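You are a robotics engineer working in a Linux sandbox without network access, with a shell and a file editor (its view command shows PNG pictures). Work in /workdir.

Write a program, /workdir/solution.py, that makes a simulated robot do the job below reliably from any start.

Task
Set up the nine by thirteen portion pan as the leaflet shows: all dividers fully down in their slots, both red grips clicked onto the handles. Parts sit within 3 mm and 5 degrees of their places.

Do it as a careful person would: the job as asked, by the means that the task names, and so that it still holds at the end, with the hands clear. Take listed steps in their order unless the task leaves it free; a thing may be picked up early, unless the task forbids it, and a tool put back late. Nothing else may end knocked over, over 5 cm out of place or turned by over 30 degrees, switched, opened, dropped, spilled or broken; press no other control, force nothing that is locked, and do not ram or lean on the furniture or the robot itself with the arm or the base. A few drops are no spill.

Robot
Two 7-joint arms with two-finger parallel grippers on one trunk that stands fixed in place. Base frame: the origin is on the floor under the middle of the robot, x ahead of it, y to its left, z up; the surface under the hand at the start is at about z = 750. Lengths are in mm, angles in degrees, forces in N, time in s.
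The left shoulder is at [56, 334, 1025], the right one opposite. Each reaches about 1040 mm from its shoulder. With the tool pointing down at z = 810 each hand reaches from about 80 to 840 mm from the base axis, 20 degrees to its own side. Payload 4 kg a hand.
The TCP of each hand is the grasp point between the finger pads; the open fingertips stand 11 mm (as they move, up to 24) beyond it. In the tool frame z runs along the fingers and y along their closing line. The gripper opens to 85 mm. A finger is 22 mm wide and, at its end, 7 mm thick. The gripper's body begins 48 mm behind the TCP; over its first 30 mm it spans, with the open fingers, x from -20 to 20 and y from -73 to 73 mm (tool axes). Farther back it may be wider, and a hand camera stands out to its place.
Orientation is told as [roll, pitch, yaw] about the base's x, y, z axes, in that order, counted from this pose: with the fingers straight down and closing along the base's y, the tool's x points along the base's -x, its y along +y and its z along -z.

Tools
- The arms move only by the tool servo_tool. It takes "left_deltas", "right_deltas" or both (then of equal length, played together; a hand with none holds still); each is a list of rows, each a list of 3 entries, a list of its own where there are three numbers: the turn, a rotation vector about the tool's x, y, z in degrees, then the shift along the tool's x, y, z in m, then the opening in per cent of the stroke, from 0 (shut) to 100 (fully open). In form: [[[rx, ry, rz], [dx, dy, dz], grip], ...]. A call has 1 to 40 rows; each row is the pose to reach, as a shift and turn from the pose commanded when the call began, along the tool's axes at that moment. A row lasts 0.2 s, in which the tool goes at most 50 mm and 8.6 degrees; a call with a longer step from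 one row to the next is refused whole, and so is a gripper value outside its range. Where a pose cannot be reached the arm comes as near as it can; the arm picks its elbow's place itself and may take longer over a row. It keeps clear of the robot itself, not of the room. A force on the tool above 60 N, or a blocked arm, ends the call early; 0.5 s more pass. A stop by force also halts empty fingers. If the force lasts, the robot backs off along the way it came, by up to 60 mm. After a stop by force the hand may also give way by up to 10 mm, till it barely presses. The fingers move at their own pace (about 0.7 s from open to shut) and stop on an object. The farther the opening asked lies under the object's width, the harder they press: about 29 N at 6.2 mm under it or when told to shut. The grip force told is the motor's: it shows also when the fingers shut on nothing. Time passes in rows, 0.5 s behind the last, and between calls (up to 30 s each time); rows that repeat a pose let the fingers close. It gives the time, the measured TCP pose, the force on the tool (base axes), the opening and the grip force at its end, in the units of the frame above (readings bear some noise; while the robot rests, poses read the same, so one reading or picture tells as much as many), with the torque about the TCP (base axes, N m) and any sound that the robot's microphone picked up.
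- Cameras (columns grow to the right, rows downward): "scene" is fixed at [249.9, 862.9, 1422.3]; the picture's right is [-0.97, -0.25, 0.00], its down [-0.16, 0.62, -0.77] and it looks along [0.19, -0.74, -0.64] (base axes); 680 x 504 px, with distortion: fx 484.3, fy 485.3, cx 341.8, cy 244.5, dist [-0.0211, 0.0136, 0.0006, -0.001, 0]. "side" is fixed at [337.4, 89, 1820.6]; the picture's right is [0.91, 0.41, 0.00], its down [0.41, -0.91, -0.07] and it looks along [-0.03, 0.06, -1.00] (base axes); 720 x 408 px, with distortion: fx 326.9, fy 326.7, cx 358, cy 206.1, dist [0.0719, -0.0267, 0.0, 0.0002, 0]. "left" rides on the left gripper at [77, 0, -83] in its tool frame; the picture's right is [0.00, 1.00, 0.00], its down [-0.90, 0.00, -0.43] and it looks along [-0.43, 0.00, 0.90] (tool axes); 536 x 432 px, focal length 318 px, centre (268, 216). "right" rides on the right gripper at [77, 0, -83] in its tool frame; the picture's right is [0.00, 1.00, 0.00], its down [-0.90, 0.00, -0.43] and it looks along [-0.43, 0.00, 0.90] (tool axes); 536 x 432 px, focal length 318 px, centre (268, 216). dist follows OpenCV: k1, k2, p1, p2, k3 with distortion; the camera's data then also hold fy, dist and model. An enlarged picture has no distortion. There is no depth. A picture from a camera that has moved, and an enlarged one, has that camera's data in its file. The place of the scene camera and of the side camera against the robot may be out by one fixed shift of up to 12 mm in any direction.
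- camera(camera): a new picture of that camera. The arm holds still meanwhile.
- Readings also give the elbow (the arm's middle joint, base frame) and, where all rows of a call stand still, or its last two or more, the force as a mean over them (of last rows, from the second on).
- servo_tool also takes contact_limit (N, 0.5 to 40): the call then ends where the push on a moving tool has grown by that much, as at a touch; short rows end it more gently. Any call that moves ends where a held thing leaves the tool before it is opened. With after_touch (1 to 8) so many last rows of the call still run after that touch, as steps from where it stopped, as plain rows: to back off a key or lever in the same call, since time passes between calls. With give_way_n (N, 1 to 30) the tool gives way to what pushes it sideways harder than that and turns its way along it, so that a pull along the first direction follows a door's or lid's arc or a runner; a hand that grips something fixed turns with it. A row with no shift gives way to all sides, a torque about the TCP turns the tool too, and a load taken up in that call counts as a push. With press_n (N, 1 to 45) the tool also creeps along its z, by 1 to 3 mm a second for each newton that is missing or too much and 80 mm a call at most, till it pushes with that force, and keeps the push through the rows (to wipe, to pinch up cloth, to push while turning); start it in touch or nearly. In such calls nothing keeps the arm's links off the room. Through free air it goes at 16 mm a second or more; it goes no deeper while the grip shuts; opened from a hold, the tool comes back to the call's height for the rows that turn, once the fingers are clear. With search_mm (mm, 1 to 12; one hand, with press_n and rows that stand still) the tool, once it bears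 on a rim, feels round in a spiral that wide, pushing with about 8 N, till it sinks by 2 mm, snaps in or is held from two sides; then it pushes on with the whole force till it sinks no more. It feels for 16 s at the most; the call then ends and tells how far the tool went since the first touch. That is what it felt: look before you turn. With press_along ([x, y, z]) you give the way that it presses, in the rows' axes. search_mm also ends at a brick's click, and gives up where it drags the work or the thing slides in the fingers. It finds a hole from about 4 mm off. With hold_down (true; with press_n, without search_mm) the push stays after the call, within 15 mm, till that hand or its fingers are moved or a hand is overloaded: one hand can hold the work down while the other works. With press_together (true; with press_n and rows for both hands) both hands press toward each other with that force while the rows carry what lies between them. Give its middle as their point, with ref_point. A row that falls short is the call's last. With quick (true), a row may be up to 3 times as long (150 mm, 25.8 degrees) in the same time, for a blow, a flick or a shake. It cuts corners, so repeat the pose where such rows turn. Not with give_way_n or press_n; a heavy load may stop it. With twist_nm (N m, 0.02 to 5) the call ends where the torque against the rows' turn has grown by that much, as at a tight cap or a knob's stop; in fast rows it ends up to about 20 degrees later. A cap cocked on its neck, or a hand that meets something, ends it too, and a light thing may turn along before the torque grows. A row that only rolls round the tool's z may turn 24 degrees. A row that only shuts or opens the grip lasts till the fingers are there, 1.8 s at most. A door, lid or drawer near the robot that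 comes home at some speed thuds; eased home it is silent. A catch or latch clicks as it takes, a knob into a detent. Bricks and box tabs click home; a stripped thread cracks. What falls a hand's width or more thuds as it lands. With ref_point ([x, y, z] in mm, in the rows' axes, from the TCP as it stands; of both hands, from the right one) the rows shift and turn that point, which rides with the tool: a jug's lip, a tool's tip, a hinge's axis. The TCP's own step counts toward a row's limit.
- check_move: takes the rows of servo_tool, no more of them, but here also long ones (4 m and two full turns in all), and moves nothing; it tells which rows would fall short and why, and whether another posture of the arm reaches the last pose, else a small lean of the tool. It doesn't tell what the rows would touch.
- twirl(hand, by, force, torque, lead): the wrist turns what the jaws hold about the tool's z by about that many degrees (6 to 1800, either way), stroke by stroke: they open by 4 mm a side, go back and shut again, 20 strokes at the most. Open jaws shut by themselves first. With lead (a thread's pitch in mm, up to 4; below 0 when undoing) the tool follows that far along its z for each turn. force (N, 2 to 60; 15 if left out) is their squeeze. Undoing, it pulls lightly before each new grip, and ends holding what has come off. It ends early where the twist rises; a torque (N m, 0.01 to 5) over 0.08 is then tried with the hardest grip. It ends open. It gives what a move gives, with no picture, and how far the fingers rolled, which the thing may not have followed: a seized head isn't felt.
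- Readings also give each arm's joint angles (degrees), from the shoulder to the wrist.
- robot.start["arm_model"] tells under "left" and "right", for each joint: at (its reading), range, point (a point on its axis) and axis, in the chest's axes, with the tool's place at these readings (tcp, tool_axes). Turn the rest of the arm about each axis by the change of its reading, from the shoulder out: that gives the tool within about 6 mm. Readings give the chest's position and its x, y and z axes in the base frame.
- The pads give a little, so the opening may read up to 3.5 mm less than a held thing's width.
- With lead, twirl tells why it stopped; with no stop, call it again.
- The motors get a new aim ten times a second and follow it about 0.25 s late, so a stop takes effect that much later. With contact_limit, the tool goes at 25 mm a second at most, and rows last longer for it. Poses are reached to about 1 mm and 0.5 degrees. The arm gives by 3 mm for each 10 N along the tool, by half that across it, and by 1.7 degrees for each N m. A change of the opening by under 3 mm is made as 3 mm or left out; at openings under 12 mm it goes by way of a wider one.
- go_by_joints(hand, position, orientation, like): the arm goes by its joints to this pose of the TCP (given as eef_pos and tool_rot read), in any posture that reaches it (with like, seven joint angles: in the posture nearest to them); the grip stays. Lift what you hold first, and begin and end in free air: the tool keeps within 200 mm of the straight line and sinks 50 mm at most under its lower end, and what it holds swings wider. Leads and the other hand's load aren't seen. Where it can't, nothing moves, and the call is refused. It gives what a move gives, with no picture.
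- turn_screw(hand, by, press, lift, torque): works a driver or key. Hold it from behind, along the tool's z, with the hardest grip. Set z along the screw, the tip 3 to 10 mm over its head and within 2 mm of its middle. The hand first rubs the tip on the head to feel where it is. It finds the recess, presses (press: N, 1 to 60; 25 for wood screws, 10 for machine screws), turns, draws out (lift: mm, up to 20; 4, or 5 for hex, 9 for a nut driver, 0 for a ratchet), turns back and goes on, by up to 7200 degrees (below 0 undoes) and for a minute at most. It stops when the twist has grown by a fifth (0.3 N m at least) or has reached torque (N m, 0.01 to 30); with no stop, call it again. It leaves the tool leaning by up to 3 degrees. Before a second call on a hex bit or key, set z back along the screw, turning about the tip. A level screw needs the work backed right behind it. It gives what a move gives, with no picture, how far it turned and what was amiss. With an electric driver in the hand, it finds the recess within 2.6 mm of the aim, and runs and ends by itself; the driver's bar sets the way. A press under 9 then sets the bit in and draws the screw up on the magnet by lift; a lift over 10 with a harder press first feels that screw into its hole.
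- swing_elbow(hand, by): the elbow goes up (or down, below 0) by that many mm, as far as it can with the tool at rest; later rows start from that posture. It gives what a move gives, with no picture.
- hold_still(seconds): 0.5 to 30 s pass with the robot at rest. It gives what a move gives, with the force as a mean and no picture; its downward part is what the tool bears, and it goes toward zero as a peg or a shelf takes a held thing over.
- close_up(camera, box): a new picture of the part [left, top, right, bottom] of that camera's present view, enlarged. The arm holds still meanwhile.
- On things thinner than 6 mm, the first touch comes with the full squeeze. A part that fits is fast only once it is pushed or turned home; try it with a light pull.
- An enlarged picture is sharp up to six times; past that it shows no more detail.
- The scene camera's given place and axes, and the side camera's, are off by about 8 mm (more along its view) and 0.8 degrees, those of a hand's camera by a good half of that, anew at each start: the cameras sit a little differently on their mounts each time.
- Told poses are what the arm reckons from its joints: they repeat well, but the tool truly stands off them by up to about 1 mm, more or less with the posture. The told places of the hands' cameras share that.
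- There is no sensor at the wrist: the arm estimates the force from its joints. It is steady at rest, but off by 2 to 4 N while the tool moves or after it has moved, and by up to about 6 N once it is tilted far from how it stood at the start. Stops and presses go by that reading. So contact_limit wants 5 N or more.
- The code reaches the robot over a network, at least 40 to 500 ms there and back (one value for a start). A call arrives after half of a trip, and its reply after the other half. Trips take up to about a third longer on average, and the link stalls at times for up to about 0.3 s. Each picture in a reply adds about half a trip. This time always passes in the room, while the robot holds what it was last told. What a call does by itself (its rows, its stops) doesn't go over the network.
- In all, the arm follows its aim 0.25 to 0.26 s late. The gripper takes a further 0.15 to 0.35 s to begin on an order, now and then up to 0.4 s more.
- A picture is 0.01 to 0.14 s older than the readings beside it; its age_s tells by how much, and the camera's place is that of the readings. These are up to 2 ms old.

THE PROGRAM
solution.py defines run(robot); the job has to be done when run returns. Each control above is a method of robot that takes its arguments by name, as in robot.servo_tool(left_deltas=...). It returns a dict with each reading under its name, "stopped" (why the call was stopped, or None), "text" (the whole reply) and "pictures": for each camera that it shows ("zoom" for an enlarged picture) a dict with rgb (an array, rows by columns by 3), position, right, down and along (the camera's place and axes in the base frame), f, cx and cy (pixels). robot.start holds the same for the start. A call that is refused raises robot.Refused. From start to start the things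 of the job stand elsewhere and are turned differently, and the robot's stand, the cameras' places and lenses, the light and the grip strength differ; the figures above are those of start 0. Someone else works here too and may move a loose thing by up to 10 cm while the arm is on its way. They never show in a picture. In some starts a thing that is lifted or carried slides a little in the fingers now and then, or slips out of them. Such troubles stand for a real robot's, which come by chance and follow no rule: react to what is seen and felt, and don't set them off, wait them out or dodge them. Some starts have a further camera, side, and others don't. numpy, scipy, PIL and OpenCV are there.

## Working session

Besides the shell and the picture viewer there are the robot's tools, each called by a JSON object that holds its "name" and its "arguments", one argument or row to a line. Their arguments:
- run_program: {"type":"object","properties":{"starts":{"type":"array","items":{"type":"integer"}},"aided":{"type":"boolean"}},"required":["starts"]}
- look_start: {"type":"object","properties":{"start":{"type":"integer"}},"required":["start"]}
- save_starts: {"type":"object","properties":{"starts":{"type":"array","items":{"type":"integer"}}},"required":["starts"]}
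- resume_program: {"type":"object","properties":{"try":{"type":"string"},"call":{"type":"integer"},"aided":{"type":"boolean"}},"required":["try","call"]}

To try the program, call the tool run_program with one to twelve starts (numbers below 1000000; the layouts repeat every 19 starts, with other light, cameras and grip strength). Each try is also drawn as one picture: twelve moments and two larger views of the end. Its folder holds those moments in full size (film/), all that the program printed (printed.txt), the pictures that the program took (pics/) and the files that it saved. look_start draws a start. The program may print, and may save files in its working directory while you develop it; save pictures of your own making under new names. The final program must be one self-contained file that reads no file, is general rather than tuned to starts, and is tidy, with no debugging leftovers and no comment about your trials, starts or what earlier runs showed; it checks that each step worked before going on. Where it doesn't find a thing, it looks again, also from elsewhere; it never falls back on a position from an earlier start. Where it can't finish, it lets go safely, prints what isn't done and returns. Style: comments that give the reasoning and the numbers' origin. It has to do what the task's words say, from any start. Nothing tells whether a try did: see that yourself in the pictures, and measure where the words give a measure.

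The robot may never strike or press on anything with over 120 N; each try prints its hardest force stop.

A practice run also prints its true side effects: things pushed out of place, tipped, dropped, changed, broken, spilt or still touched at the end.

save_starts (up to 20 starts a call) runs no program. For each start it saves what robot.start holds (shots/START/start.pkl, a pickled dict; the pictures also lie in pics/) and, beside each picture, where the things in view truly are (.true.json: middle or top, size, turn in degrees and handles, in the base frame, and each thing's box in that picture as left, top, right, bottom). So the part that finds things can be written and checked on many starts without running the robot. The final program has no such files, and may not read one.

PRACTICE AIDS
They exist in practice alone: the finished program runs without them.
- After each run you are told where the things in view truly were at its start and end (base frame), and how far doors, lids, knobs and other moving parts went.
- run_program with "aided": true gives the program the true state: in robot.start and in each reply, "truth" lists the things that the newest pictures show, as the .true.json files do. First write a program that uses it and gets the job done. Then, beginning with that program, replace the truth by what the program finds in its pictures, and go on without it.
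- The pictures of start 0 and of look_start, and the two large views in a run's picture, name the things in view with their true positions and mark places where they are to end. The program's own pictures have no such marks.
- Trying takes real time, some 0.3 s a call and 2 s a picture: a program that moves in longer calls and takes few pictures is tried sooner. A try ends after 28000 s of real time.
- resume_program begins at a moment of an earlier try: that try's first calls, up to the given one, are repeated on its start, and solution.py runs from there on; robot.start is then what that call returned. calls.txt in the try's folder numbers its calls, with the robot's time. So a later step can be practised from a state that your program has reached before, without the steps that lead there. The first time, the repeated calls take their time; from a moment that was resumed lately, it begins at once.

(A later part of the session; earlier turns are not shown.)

View /workdir/v/a.png

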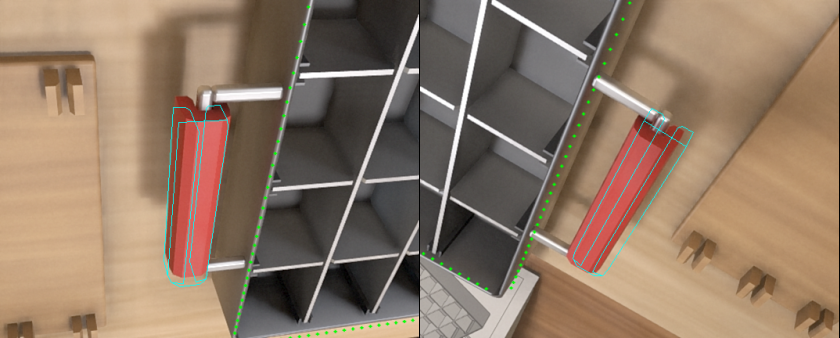

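```bash
cd /workdir && wc -l src/* && cat src/g_job.py
```

```text
   120 src/a_head.py
   145 src/a_parts.py
   300 src/b_motion.py
   228 src/c_view.py
   176 src/d_plates.py
    82 src/d_seek.py
    47 src/dev.py
   130 src/e_grips.py
   296 src/f_plan.py
   645 src/g_job.py
    16 src/x_data.py
    17 src/x_dump.py
    25 src/x_force.py
     9 src/x_loop.py
    56 src/x_pinch.py
  2292 total


# ---------------------------------------------------------------- the job

CARRY = 75.0    # a divider over its seat: the lower edge clears the rim by 25 mm
ENTRY = 54.0    # the lower edge is 4 mm over the rim
ENGAGED = 38.0  # the ends are in the slots' mouths
TRIES = 12      # for each part
# Matches of an outline: an upright divider mirrors the wood and reaches 0.5, one that lies 0.55 or more.
FAINT, PLAIN = 0.44, 0.54


class Job:
    """What is known of the scene, and the steps of the work."""

    def __init__(self, robot):
        self.link = Link(robot)
        self.left, self.right = self.hands = Hand(self.link, "left"), Hand(self.link, "right")
        self.left.other, self.right.other = self.right, self.left
        self.pan = None
        self.racked = {LONG: [], SHORT: []}  # poses, nearest to the pan first
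        self.racks = {}                      # blocks of each rack
        self.loose = []                      # poses of the grips that are still to be fitted
        self.done = []                       # kind and slot of what is in place
        self.lost = None                     # the last known pose of a part that has been moved, but is not in place
        self.tried = []                      # tool poses of grasps that failed on the present part
        self.drags = []                      # shifts that were meant to free it
        self.misfit = False                  # that part stands at its place, but has failed the check
        self.clicks = 0                      # clicks heard before it was last taken

    def blocks(self):
        """The boxes of the racks, and of the parts whose places are known."""
        parts = [(kind, self.pan @ slot) for kind, slot in self.done] + [(GRIP, pose) for pose in self.loose]
        parts += [(kind, pose) for kind, poses in self.racked.items() for pose in poses]
        return sum(self.racks.values(), []) + [put(pose, kind.corners) for kind, pose in parts]

    def count(self, kind):
        """How many parts of this kind are in place."""
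        return sum(done is kind for done, _ in self.done)

    def ground(self, floor=BOARD_Z):
        return Ground(self.pan, self.blocks(), floor)

    @property
    def holder(self):
        return next((hand for hand in self.hands if hand.load), None)

    # ---- looking

    def look(self, hand, position, yaw=180, lean=0):
        """A picture from about that place; the camera comes nearer to the shoulder if it must."""
        pose = eye_pose(np.array(position, float), yaw, lean)
        reach = hand.to_wrist(pose)
        hand.travel(shifted(pose, -unit(reach) * max(0, norm(reach) - SPAN[1])), opening=STROKE, rest=1)
        return hand.picture().hide(hand.other)

    def nearer_hand(self, point, handy=None):
        """The hand on that side; near the middle, the one that is at work anyway."""
        if handy and abs(point[1]) < 130:
            return handy
        return self.left if point[1] > 0 else self.right

    def find_pan(self, hand):
        for position in ([540, 80, 1300], [460, 250, 1300], [460, -100, 1300], [660, 80, 1300]):
            pan = search_pan(self.look(hand, position))
            if pan is not None:
                return pan
        raise Trouble("the pan was not found")

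    def survey(self):
        """Finds the pan, calibrates both hand cameras on its rim, and finds racks and grips."""
        # From the start the hands may stand close together, so the outer one leaves first.
        for hand in sorted(self.hands, key=lambda h: -h.side * h.aim[1, 3]):
            hand.unwind()
        self.pan = self.find_pan(self.left)
        for hand in self.hands:
            # Turning about the vertical shows the mount's shift, moving sideways its roll.
            s = hand.side
            places = (([20, 130 * s, 380], 180, 0), ([50, 40 * s, 300], 180, 15), ([-20, -90 * s, 380], 180, 0),
                      ([-30, 20 * s, 370], 135 * s, 0), ([-30, 0, 350], 90 * s, 0))
            views = [self.look(hand, self.pan[:3, 3] + place, yaw, lean) for place, yaw, lean in places]
            pan = calibrate(hand, views, self.pan)
            print(hand.name, "lens", hand.lens, pan[:2, 3], bearing(pan[:3, 0]))  # DEV
            if hand is self.left:
                self.pan = pan
            else:
                hand.offset = (self.pan - pan)[:3, 3]
                hand.aim = shifted(hand.aim, hand.offset)
        self.look_at_rack(SHORT)
        self.look_for_grips(self.right)
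        self.look_at_rack(LONG)

    def check_pan(self, hand):
        """Measures the pan anew from above, for it may have been moved."""
        for _ in range(3):
            view = self.look(hand, put(self.pan, [-30, 30 * hand.side, 380]))
            pan = fit_pan(view, self.pan)
            if pan is not None:
                print("pan moved", (inv(self.pan) @ pan)[:2, 3], round(bearing((inv(self.pan) @ pan)[:3, 0]), 2))  # DEV
                self.pan = pan
                return view
            self.pan = self.find_pan(hand)
        raise Trouble("the pan's rim could not be measured")

    def look_at_rack(self, kind):
        """Finds the dividers of this kind that stand in their rack."""
        side, stray = 1 if kind is LONG else -1, self.lost is not None
        count = len(kind.slots) - self.count(kind) - stray
        places = [put(self.pan, [x, y * side, 0]) for x, y in ((-80, 310), (-80, 400), (40, 330), (-80, -310))]
        if self.racked[kind]:
            places.insert(0, np.mean(self.racked[kind], 0)[:3, 3])
        poses = []
        for place in places:
            view = self.look(self.nearer_hand(place), [place[0] - 10, place[1], RACK_TOP + 330])
            found = [refine(kind, pose, [view], UPRIGHT_SPREAD, 5)[0] for pose in standing(view, kind, self.pan)]
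            poses = max(poses, found, key=len)
            if len(poses) >= count or stray:
                break
        print("RACK", kind.name, len(poses), "of", count)  # DEV
        if stray:
            # They are taken from the pan's side, so the stray one is the nearest; it may also hide another.
            poses = poses[len(poses) - count:] if len(poses) >= count else self.racked[kind]
        self.racked[kind] = poses
        if poses:
            last = poses[-1]
            self.racks[kind] = rack_blocks(kind, last if put(inv(last), self.pan[:3, 3])[1] > 0 else last @ HALF_TURN)

    def look_for_grips(self, hand):
        """Finds the grips that are not on a handle yet, from right to left."""
        fitted = [put(self.pan, slot[:3, 3]) for kind, slot in self.done if kind is GRIP]
        self.loose = []
        for x, y in ((-120, 0), (-120, 220), (-120, -220), (0, 0)):
            place = put(self.pan, [x, y, 420])
            for pose in red_places(self.look(self.nearer_hand(place, hand), place, lean=10), self.pan):
                known = fitted + [other[:3, 3] for other in self.loose]
                if len(known) < 2 and all(norm((pose[:3, 3] - place)[:2]) > 30 for place in known):
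                    self.loose.append(pose)
            if len(self.loose) + len(fitted) == 2:
                break
        self.loose.sort(key=lambda pose: pose[1, 3])

    def views_of(self, hand, kind, rough, wishes):
        """Pictures of a part at about this pose, from about the wished directions."""
        views = []
        for pose in viewpoints(hand, rough[:3, 3], 270 if kind is GRIP else 370, wishes, self.ground()):
            if hand.visit(pose):
                view = hand.close_up(put(rough, kind.corners * [1.6, 3, 3])) if kind is GRIP else hand.picture()
                views.append(view.hide(hand.other))
        if len(views) < 2:
            raise Trouble(f"the {hand.name} camera can't get near the {kind.name}")
        return views

    def locate(self, hand, kind, rough):
        """The pose of a part that lies in any way at about this pose, and how well it fits the pictures."""
        hand = self.nearer_hand(rough[:3, 3], hand)
        along, across = level([0, 0, 0], bearing(rough[:3, 0]))[:3, :2].T
        if kind is GRIP:
            part, score = seek_grip(self.views_of(hand, kind, rough, [UP, UP + along, UP - along]), rough[:3, 3])
        else:
            wishes = [UP] + [UP + 0.6 * way for way in (across, -across, along, -along)]
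            views = self.views_of(hand, kind, rough, wishes)
            known = pan_blocks(self.pan) + handle_blocks(self.pan) + self.blocks()
            # One that stands in its slot is tried first: its top edge and its neighbour's look like one that lies.
            part, score = refine(kind, self.pan @ kind.slots[self.count(kind)],
                                 [view.without_edges(known) for view in views], UPRIGHT_SPREAD, 5)
            part, score = (part, 1.0) if score > FAINT - 0.06 else seek_divider(kind, views, rough, known)
        print("SEEN", kind.name, put(inv(self.pan), part[:3, 3]), "x", part[:3, 0], "z", part[:3, 2], round(score, 2), truth_near(kind, part))  # DEV
        return part, score

    def find_stray(self, hand, kind):
        """Looks for a divider that is not in its rack: where it was last, and then all over the board."""
        places = [self.pan @ level([x, y, 0], 45) for x, y in ((-40, 0), (-80, 260), (-80, -260), (-200, 0))]
        best = (None, (FAINT + PLAIN) / 2)
        for place in [self.lost] * (self.lost is not None) + places:
            # It is measured well only near the middle of the pictures.
            for _ in range(3):
                rough = level([*place[:2, 3], BOARD_Z + 35], bearing(place[:3, 0]))
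                place, score = self.locate(hand, kind, rough)
                off, upright = gap(place, rough)[0], abs(place[2, 2]) > 0.8
                if off < 110 and score > (FAINT if off < 60 and upright else PLAIN):
                    return place
                best = max(best, (place, score), key=lambda fit: fit[1])
                if off < 110 or score < PLAIN:
                    break
        if best[0] is None:
            raise Trouble(f"the {kind.name} was not found")
        return best[0]

    def find(self, hand, kind):
        """The pose of the part that comes next."""
        if kind is GRIP:
            self.look_for_grips(hand)
            if self.loose:
                # The handles are fitted from right to left, too; but a lost grip comes first.
                k = 0 if self.lost is None else np.argmin([gap(pose, self.lost)[0] for pose in self.loose])
                part, score = self.locate(hand, kind, self.loose.pop(k))
                if score > FAINT:
                    return part
            raise Trouble("the grip was not found")
        self.look_at_rack(kind)
        if self.lost is None and self.racked[kind]:
            return self.racked[kind].pop(0)
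        self.look_for_grips(hand)
        self.lost = self.find_stray(hand, kind)
        return self.lost

    # ---- taking

    def fetch(self, kind, slot):
        """Finds the next part and takes it; returns the hand that has it, or None if it has fallen into place."""
        seat = self.pan @ slot
        # The hand that is likely to take it does the looking.
        expected = (self.loose if kind is GRIP else self.racked[kind]) if self.lost is None else []
        grasp = expected and choose_grasp(self.hands, kind, expected[0], seat, Ground(self.pan, []))
        hand = grasp.hand if grasp else self.nearer_hand((seat if self.lost is None else self.lost)[:3, 3])
        for _ in range(7):
            self.check_pan(hand)
            part, seat = self.find(hand, kind), self.pan @ slot
            if lies_in(kind, part, seat) and not self.misfit:
                return None
            ground = self.ground(min(BOARD_Z, put(part, kind.corners)[:, 2].min() + 3))
            grasp = choose_grasp(self.hands, kind, part, seat, ground, self.tried)
            if grasp is None:
                self.drag(kind, part, ground)
                continue
            if grasp.hand is not hand:
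                # Each hand goes by its own camera, for the two arms' readings differ a little.
                hand = grasp.hand
                self.check_pan(hand)
            self.pick_up(grasp, kind, part, ground)
            if not (grasp.hold.shallow and part[2, 3] < BOARD_Z + RIM_TOP / 2):
                return hand
            # The tips' corners may lose it if it is turned; on the pan the fingers can reach round it.
            self.put_down(hand)
        raise Trouble(f"the {kind.name} can't be got into the open")

    def pick_up(self, grasp, kind, part, ground):
        """Takes the part and lifts it clear; a stray one gently, as it may be caught."""
        hand = grasp.hand
        hold = grasp.hold  # DEV
        print("PICK", kind.name, hand.name, part[:3, 3], dict(roll=hold.roll, along=hold.along, lean=hold.lean, depth=hold.depth, skew=round(grasp.skew)))  # DEV
        stray = self.lost is not None
        self.take(grasp, kind, part)
        self.misfit, self.clicks = False, self.link.clicks
        stops = [shifted(hand.aim, shift) for shift in way_out(hand, ground)]
        stops.append(hand.raised((stops or [hand.aim])[-1]))
        if not hand.move(*stops, step=15, rest=1, **({"contact_limit": 20} if stray else {})):
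            self.lost = hand.pose @ hand.held
            self.tried.append(part @ grasp.pose)
            self.release(hand, -50 * hand.aim[:3, 2])
            raise Trouble(f"the {kind.name} is caught under something")

    def drag(self, kind, part, ground):
        """Presses on a part that leaves no room for the fingers, and draws it into the open."""
        hand, tool, width, shift = choose_drag(self.hands, kind, part, ground, self.drags)
        print("DRAG", hand.name, put(inv(part), tool[:3, 3]), width, shift)  # DEV
        self.lost = part
        self.drags.append(shift)
        hand.travel(shifted(tool, UP * 60), opening=width, rest=2)
        hand.go(shifted(tool, UP * 20), step=15)
        # The pads hold better on the part than the part does on wood.
        if not hand.move(shifted(tool, -UP * 20), step=2, contact_limit=6):
            hand.move(press_n=10, rest=3)
            # Arm and fingers bend by some millimetres before the part moves.
            hand.move(shifted(hand.aim, shift + unit(shift) * (3 + width / 6)), step=5, rest=1, press_n=10)
            self.lost = shifted(part, shift)
        hand.go(shifted(hand.aim, UP * 60), step=20)

    def last_look(self, hand, kind, hold, part):
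        """Corrects the part's pose across the fingers, and makes sure that it is still there."""
        if kind is GRIP:
            view = hand.close_up(put(part, kind.corners * 1.4)).hide(hand.other)
< truncated lines 290-382 >
...holds if hold.depth > 10}
            hold = next_hold(inv(giver.held), giver.width, others)[0]
        if hold is None:
            raise Trouble(f"there is no room on the {kind.name} for the {taker.name} hand")
        giving, taking = meeting(giver, hold, ground)
        giver.travel(giving, step=30, swing=6, rest=1)
        part = self.locate_held(giver, -taking[:3, 2])
        grasp = choose_grasp([taker], kind, part, seat, ground, self.tried)
        if grasp is None:
            raise Trouble(f"the {kind.name} can't be taken from the {giver.name} hand")
        hold = grasp.hold  # DEV
        print("PASS", taker.name, dict(roll=hold.roll, along=hold.along, lean=hold.lean, depth=hold.depth, skew=round(grasp.skew)))  # DEV
        self.take(grasp, kind, part)
        self.release(giver, -60 * giver.aim[:3, 2])
        giver.park()
        return taker

    # ---- dividers

    def post_watcher(self, holder, plate):
        """Takes the other hand's camera to where it watches a divider: broadside, 35 degrees off the vertical.

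        From there the top edge is bright, and no other edge of the pan lines up with it.
        """
        watcher, options = holder.other, []
        for end, side, slant in itertools.product((np.eye(4), HALF_TURN), (-35, 35), both(0, 10, 20)):
            pose = plate @ end @ frame(UP * HALF_HEIGHT, turn(X * side) @ turn(Y * slant)) @ eye_pose(UP * 380, 180)
            crowded = max(0, 30 - watcher.room([pose]))
            options.append((watcher.strain(pose) + crowded + 0.3 * abs(slant) + 0.02 * gap(pose, watcher.aim)[1], pose))
        print("post cost", round(min(o[0] for o in options), 1))  # DEV
        if not any(watcher.visit(pose) for _, pose in sorted(options, key=lambda option: option[0])[:4]):
            raise Trouble(f"the {watcher.name} camera can't get near the divider")

    def watch(self, holder, **ranges):
        """Measures how the divider sits in the fingers, from an enlarged picture of each half.

        Returns by how many degrees it has pivoted.
        """
        kind, guess = holder.load, holder.pose @ holder.held
        halves = [grid((end * 25, end * (kind.half + 30)), [0], (-50, 35)) for end in (-1, 1)]
        views = [holder.other.close_up(put(guess, half)).hide(holder) for half in halves]
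        plate, score = fit_in_plane(kind, guess, views, **ranges)
        # The same pictures show the walls at its ends; measuring from them cancels the camera's errors.
        along, misses = guess[:3, 0], []
        for view in views:
            edges = RimEdges(view.without(put(plate, kind.corners)), self.pan, 8)
            ends = np.abs(edges.outward @ self.pan[:3, :3].T @ along) > 0.9
            if ends.sum() > 8:
                here, there = edges.misses(self.pan)[ends], edges.misses(shifted(self.pan, along))[ends]
                misses.append(np.median(here / (here - there)))
        # The fingers fix the divider's plane; it can only have slid within that.
        change = inv(guess) @ shifted(plate, -along * np.mean(misses or [0]))
        pivot = turn_vector(change[:3, :3])[1]
        print("watch", change[:3, 3], turn_vector(change[:3, :3]), round(score, 2), "rim", np.array(misses))  # DEV
        if not misses or np.abs(misses).max() > 4:
            raise Trouble("the pan is not where it was")
        if score < FAINT - 0.08:
            raise Trouble(f"the {kind.name} is not where it was in the fingers")
        holder.held = nudged(holder.held, np.r_[change[0, 3], 0, change[2, 3], 0, pivot, 0])
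        return pivot

    def insert(self, hand, seat, doubtful):
        """Lowers the held divider into its slot; if it is doubtful how it is held, that is measured first."""
        def wanted(height):
            return shifted(seat, UP * height + seat[:3, 0] * bias)

        def height():
            return (hand.pose @ hand.held)[2, 3] - seat[2, 3]

        bias = 0.0
        hand.travel(wanted(CARRY) @ inv(hand.held), step=30, swing=6, rest=1)
        if doubtful:
            hold = hand.hold
            self.locate_held(hand, -seat[:3, 1] * np.sign(seat[:3, 1] @ hand.other.to_wrist(hand.aim)))
            if hand.hold.roll != hold.roll:
                raise Trouble("the divider is upside down")
            hand.go(wanted(CARRY) @ inv(hand.held), step=10, swing=3, rest=1)
        self.post_watcher(hand, wanted(ENTRY))
        # Each round lines it up over the slots, and tries whether both ends go in.
        for _ in range(5):
            self.watch(hand, slide=10, sink=12, pivot=8)
            hand.go(wanted(ENTRY) @ inv(hand.held), step=6, swing=1.5, rest=1)
            for _ in range(3):
                self.watch(hand, slide=4, sink=6, pivot=3)
                error = inv(wanted(ENTRY)) @ hand.pose @ hand.held
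                print("entry error", error[:3, 3], turn_vector(error[:3, :3]))  # DEV
                if abs(error[0, 3]) < 0.6 and abs(turn_vector(error[:3, :3])[1]) < 0.6:
                    break
                hand.aim = shifted(hand.aim, 0.6 * (hand.pose - hand.aim)[:3, 3])
                hand.go(wanted(ENTRY) @ inv(hand.held), step=2, swing=1, rest=1)
            free = hand.move(shifted(hand.aim, UP * (ENGAGED - ENTRY)), step=2, rest=1, contact_limit=7)
            pivot = self.watch(hand, slide=4, sink=8, pivot=7)
            if free and abs(pivot) < 1.2:
                break
            print("CAUGHT", free, pivot)  # DEV
            # An end that is caught on the rim stays up, so the divider stands too far towards it.
            bias += 0.8 * np.sign(pivot) * (abs(pivot) > 0.8)
            hand.go(shifted(hand.aim, UP * (CARRY - ENGAGED - 5)), step=8)
        else:
            raise Trouble("the divider does not enter its slot")
        # It slides down freely; the last millimetres go slowly, until it is felt to stand on the floor.
        hand.move(shifted(hand.aim, -UP * (height() - 5)), step=4, contact_limit=10)
        hand.move(shifted(hand.aim, -UP * (height() + 2.5)), step=1, contact_limit=8)
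        print("seat", height())  # DEV
        self.release(hand, UP * 60)

    def press(self, kind, seat, along, force):
        """Presses on the part's top with shut fingers; returns how far above its place it is there."""
        options, ground = [], self.ground()
        for hand, lean, facing in itertools.product(self.hands, both(0, 8, 16, 24), (1, -1)):
            tool = seat @ Hold(kind.size, 0, along, lean, facing, 0, width=0).pose
            strain = hand.strain(np.array([tool, shifted(tool, UP * 90)])).max()
            cost = (5 * strain + 0.5 * abs(lean) + 0.1 * sum(gap(tool, hand.aim)) + 0.03 * abs(hand.roll(tool))
                    + ground.risk([shifted(tool, UP * 1.5)], [0]))
            options.append((cost, hand, tool))
        _, hand, tool = min(options, key=lambda option: option[0])
        hand.travel(shifted(tool, UP * 50), opening=0)
        if hand.move(shifted(tool, UP * 5), step=4, contact_limit=8) or force > 10:
            hand.move(shifted(hand.aim, -UP * (6 + 0.75 * force)), step=1, contact_limit=force)
        height = hand.pose[2, 3] - tool[2, 3]
        print("PRESS", hand.name, along, round(height, 1))  # DEV
        hand.go(shifted(hand.aim, UP * 50), step=25)
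        return height

    # ---- grips

    def click_on(self, hand, seat):
        """Presses the held grip onto its handle."""
        hand.travel(shifted(seat, UP * 36) @ inv(hand.held), step=30, swing=6, rest=1)
        self.measure_grip(hand)
        for _ in range(3):
            hand.go(shifted(seat, UP * 15) @ inv(hand.held), step=5, swing=2, rest=1)
            self.measure_grip(hand)
            hand.aim = shifted(hand.aim, 0.6 * (hand.pose - hand.aim)[:3, 3])
            hand.go(shifted(seat, UP * 12) @ inv(hand.held), step=2, swing=1, rest=1)
            # It snaps on at 15 to 24 N; a stretched arm gives by up to 0.7 mm for each of them.
            hand.move(shifted(hand.aim, -UP * 35), step=1, contact_limit=28)
            print("clicks", self.link.clicks - self.clicks, (hand.pose @ hand.held)[2, 3] - seat[2, 3])  # DEV
            pivot = self.measure_grip(hand)
            if self.link.clicks > self.clicks or abs(pivot) < 4:
                break
            # It has 2 mm of play between the handle's arms; an end that lands on one stays up.
            seat = shifted(seat, seat[:3, 0] * 2 * np.sign(pivot))
            hand.go(shifted(hand.aim, UP * 18), step=3)
        self.release(hand, UP * 60)

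    # ---- one part

    def check_divider(self, kind, seat):
        """Feels whether the divider is down at both ends, and presses it home if it is not."""
        for force in (8, 20, 20):
            heights = [self.press(kind, seat, along, force) for along in both(kind.half - 27)]
            # Pressing, the fingers read up to 2.5 mm low; over an empty slot they sink by 6 mm or more.
            if max(heights) < 2:
                return min(heights) > -4.5
        return False

    def check_grip(self, hand, seat):
        """Whether the grip is on its handle and has clicked; without the click it sits only 1 mm higher."""
        views = self.views_of(hand, GRIP, seat, [UP + seat[:3, 0], UP - seat[:3, 0]])
        part, share = fit_grip(seat, views, np.array([3, 3, 3, 0.3, 3, 3]))
        print("CHECK", (inv(seat) @ part)[:3, 3], turn_vector((inv(seat) @ part)[:3, :3]), round(share, 2), truth_near(GRIP, part))  # DEV
        if share < 0.3 or not lies_in(GRIP, part, seat):
            return False
        for along in both(0, 25):
            if self.link.clicks == self.clicks:
                self.press(GRIP, seat, along, 30)
        return self.link.clicks > self.clicks

    def place(self, kind, slot):
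        """One try at putting the next part in this slot."""
        hand, doubtful = self.holder, self.holder is not None
        if doubtful:
            hand.park()
            self.check_pan(hand.other)
        else:
            hand = self.fetch(kind, slot)
        seat = self.pan @ slot
        for _ in range(4):
            if self.holder is None:
                break
            ways = seat_costs(hand, kind, seat, self.ground(), [hand.hold]).get(hand.hold)
            if not ways:
                hand, doubtful = self.pass_on(hand, seat), False
                continue
            end = min(ways, key=lambda way: way[0] + 0.2 * gap(hand.pose @ hand.held, way[1])[1])[1]
            if kind is GRIP:
                self.click_on(hand, end)
            else:
                self.insert(hand, end, doubtful)
        if self.holder:
            raise Trouble(f"no hand got a hold on the {kind.name} that suits its place")
        self.lost = seat
        hand = hand or self.nearer_hand(seat[:3, 3])
        if not (self.check_grip(hand, seat) if kind is GRIP else self.check_divider(kind, seat)):
            self.misfit = True
            raise Trouble(f"the {kind.name} is not home in its place")

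    def put_down(self, hand):
        """Lays the held part down: a divider aslant over the pan, which it spans, and a grip before the pan."""
        part, ground = hand.pose @ hand.held, self.ground()
        spots = grid([-175], span(-200, 200, 25)) if hand.load is GRIP else grid([0], [0])
        options = []
        for (x, y), yaw in itertools.product(spots, span(0, 345, 15)):
            moved = level(put(self.pan, [x, y, 0]), yaw) @ frame(-part[:3, 3] * [1, 1, 0]) @ hand.pose
            points = put(moved @ hand.held, hand.load.cloud)
            tool = shifted(moved, -UP * ground.over(points).min())
            # Square to the pan it could drop into a slot, and lengthwise between two dividers.
            if hand.load is GRIP or 8 < abs(wrap(bearing((inv(self.pan) @ tool @ hand.held)[:3, 0]), 180)) < 40:
                options.append((5 * hand.strain(tool) + tool[2, 3] + 0.05 * sum(gap(tool, hand.aim))
                                + min(ground.risk([tool], [hand.hold.opening]), 200), tool))
        tool = min(options, key=lambda option: option[0])[1]
        hand.travel(shifted(tool, UP * 30))
        hand.move(shifted(tool, -UP * 10), step=3, contact_limit=6)
        self.lost = hand.pose @ hand.held
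        self.release(hand, UP * 60)

    def recover(self, trouble, again):
        """Gets the hands clear after a failed try; a part that has failed again is laid down."""
        if isinstance(trouble, Dropped):
            hand = trouble.hand
            self.lost = hand.pose @ hand.held
            hand.move(opening=hand.hold.opening)
            hand.move(backed(hand.aim, 30), shifted(backed(hand.aim, 30), UP * 40), step=20)
        if self.left.load and self.right.load:
            self.release(self.left, -60 * self.left.aim[:3, 2])
        if self.holder:
            self.holder.other.park()
            if again:
                self.put_down(self.holder)

    def fill(self, kind, slot):
        """Puts a part in this slot, trying again after whatever goes wrong."""
        trouble, had_it = None, False
        for _ in range(TRIES):
            try:
                if trouble:
                    print(f"{trouble}; trying again")
                    again, had_it = had_it, self.holder is not None and not had_it
                    self.recover(trouble, again)
                self.place(kind, slot)
            except Trouble as new:
                trouble = new
            except (ValueError, cv2.error):
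                trouble = Trouble("the pictures gave nothing to measure")
                print(traceback.format_exc()); builtins.print(traceback.format_exc()[-500:])  # DEV
            else:
                self.done.append((kind, slot))
                self.lost, self.tried, self.drags, self.misfit = None, [], [], False
                self.clicks = self.link.clicks
                return
        raise trouble

    def leave(self):
        """Lays down what is still held, and takes the hands away."""
        for step in [lambda: self.holder and self.put_down(self.holder), self.left.park, self.right.park]:
            try:
                step()
            except Trouble as trouble:
                print(trouble)


def lies_in(kind, part, seat):
    """Whether the part stands in its place or right over it, so that it only needs pressing down."""
    error = inv(seat) @ part
    ends = put(error, [[-kind.half, 0, 0], [kind.half, 0, 0]])
    return abs(error[0, 3]) < 5 and np.abs(ends[:, 1]).max() < 3 and ends[:, 2].max() < 15 and error[2, 2] > 0.96


def run(robot):
    job = Job(robot)
    try:
        job.survey()
        for kind in (LONG, SHORT, GRIP):
            for slot in kind.slots:
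                job.fill(kind, slot)
        print("All nine dividers are down in their slots and both grips have clicked on.")
    except Trouble as trouble:
        missing = [f"{len(kind.slots) - job.count(kind)} x {kind.name}" for kind in (LONG, SHORT, GRIP)]
        print(f"Stopped, as {trouble}. Not in place: {', '.join(missing)}.")
    job.leave()
```

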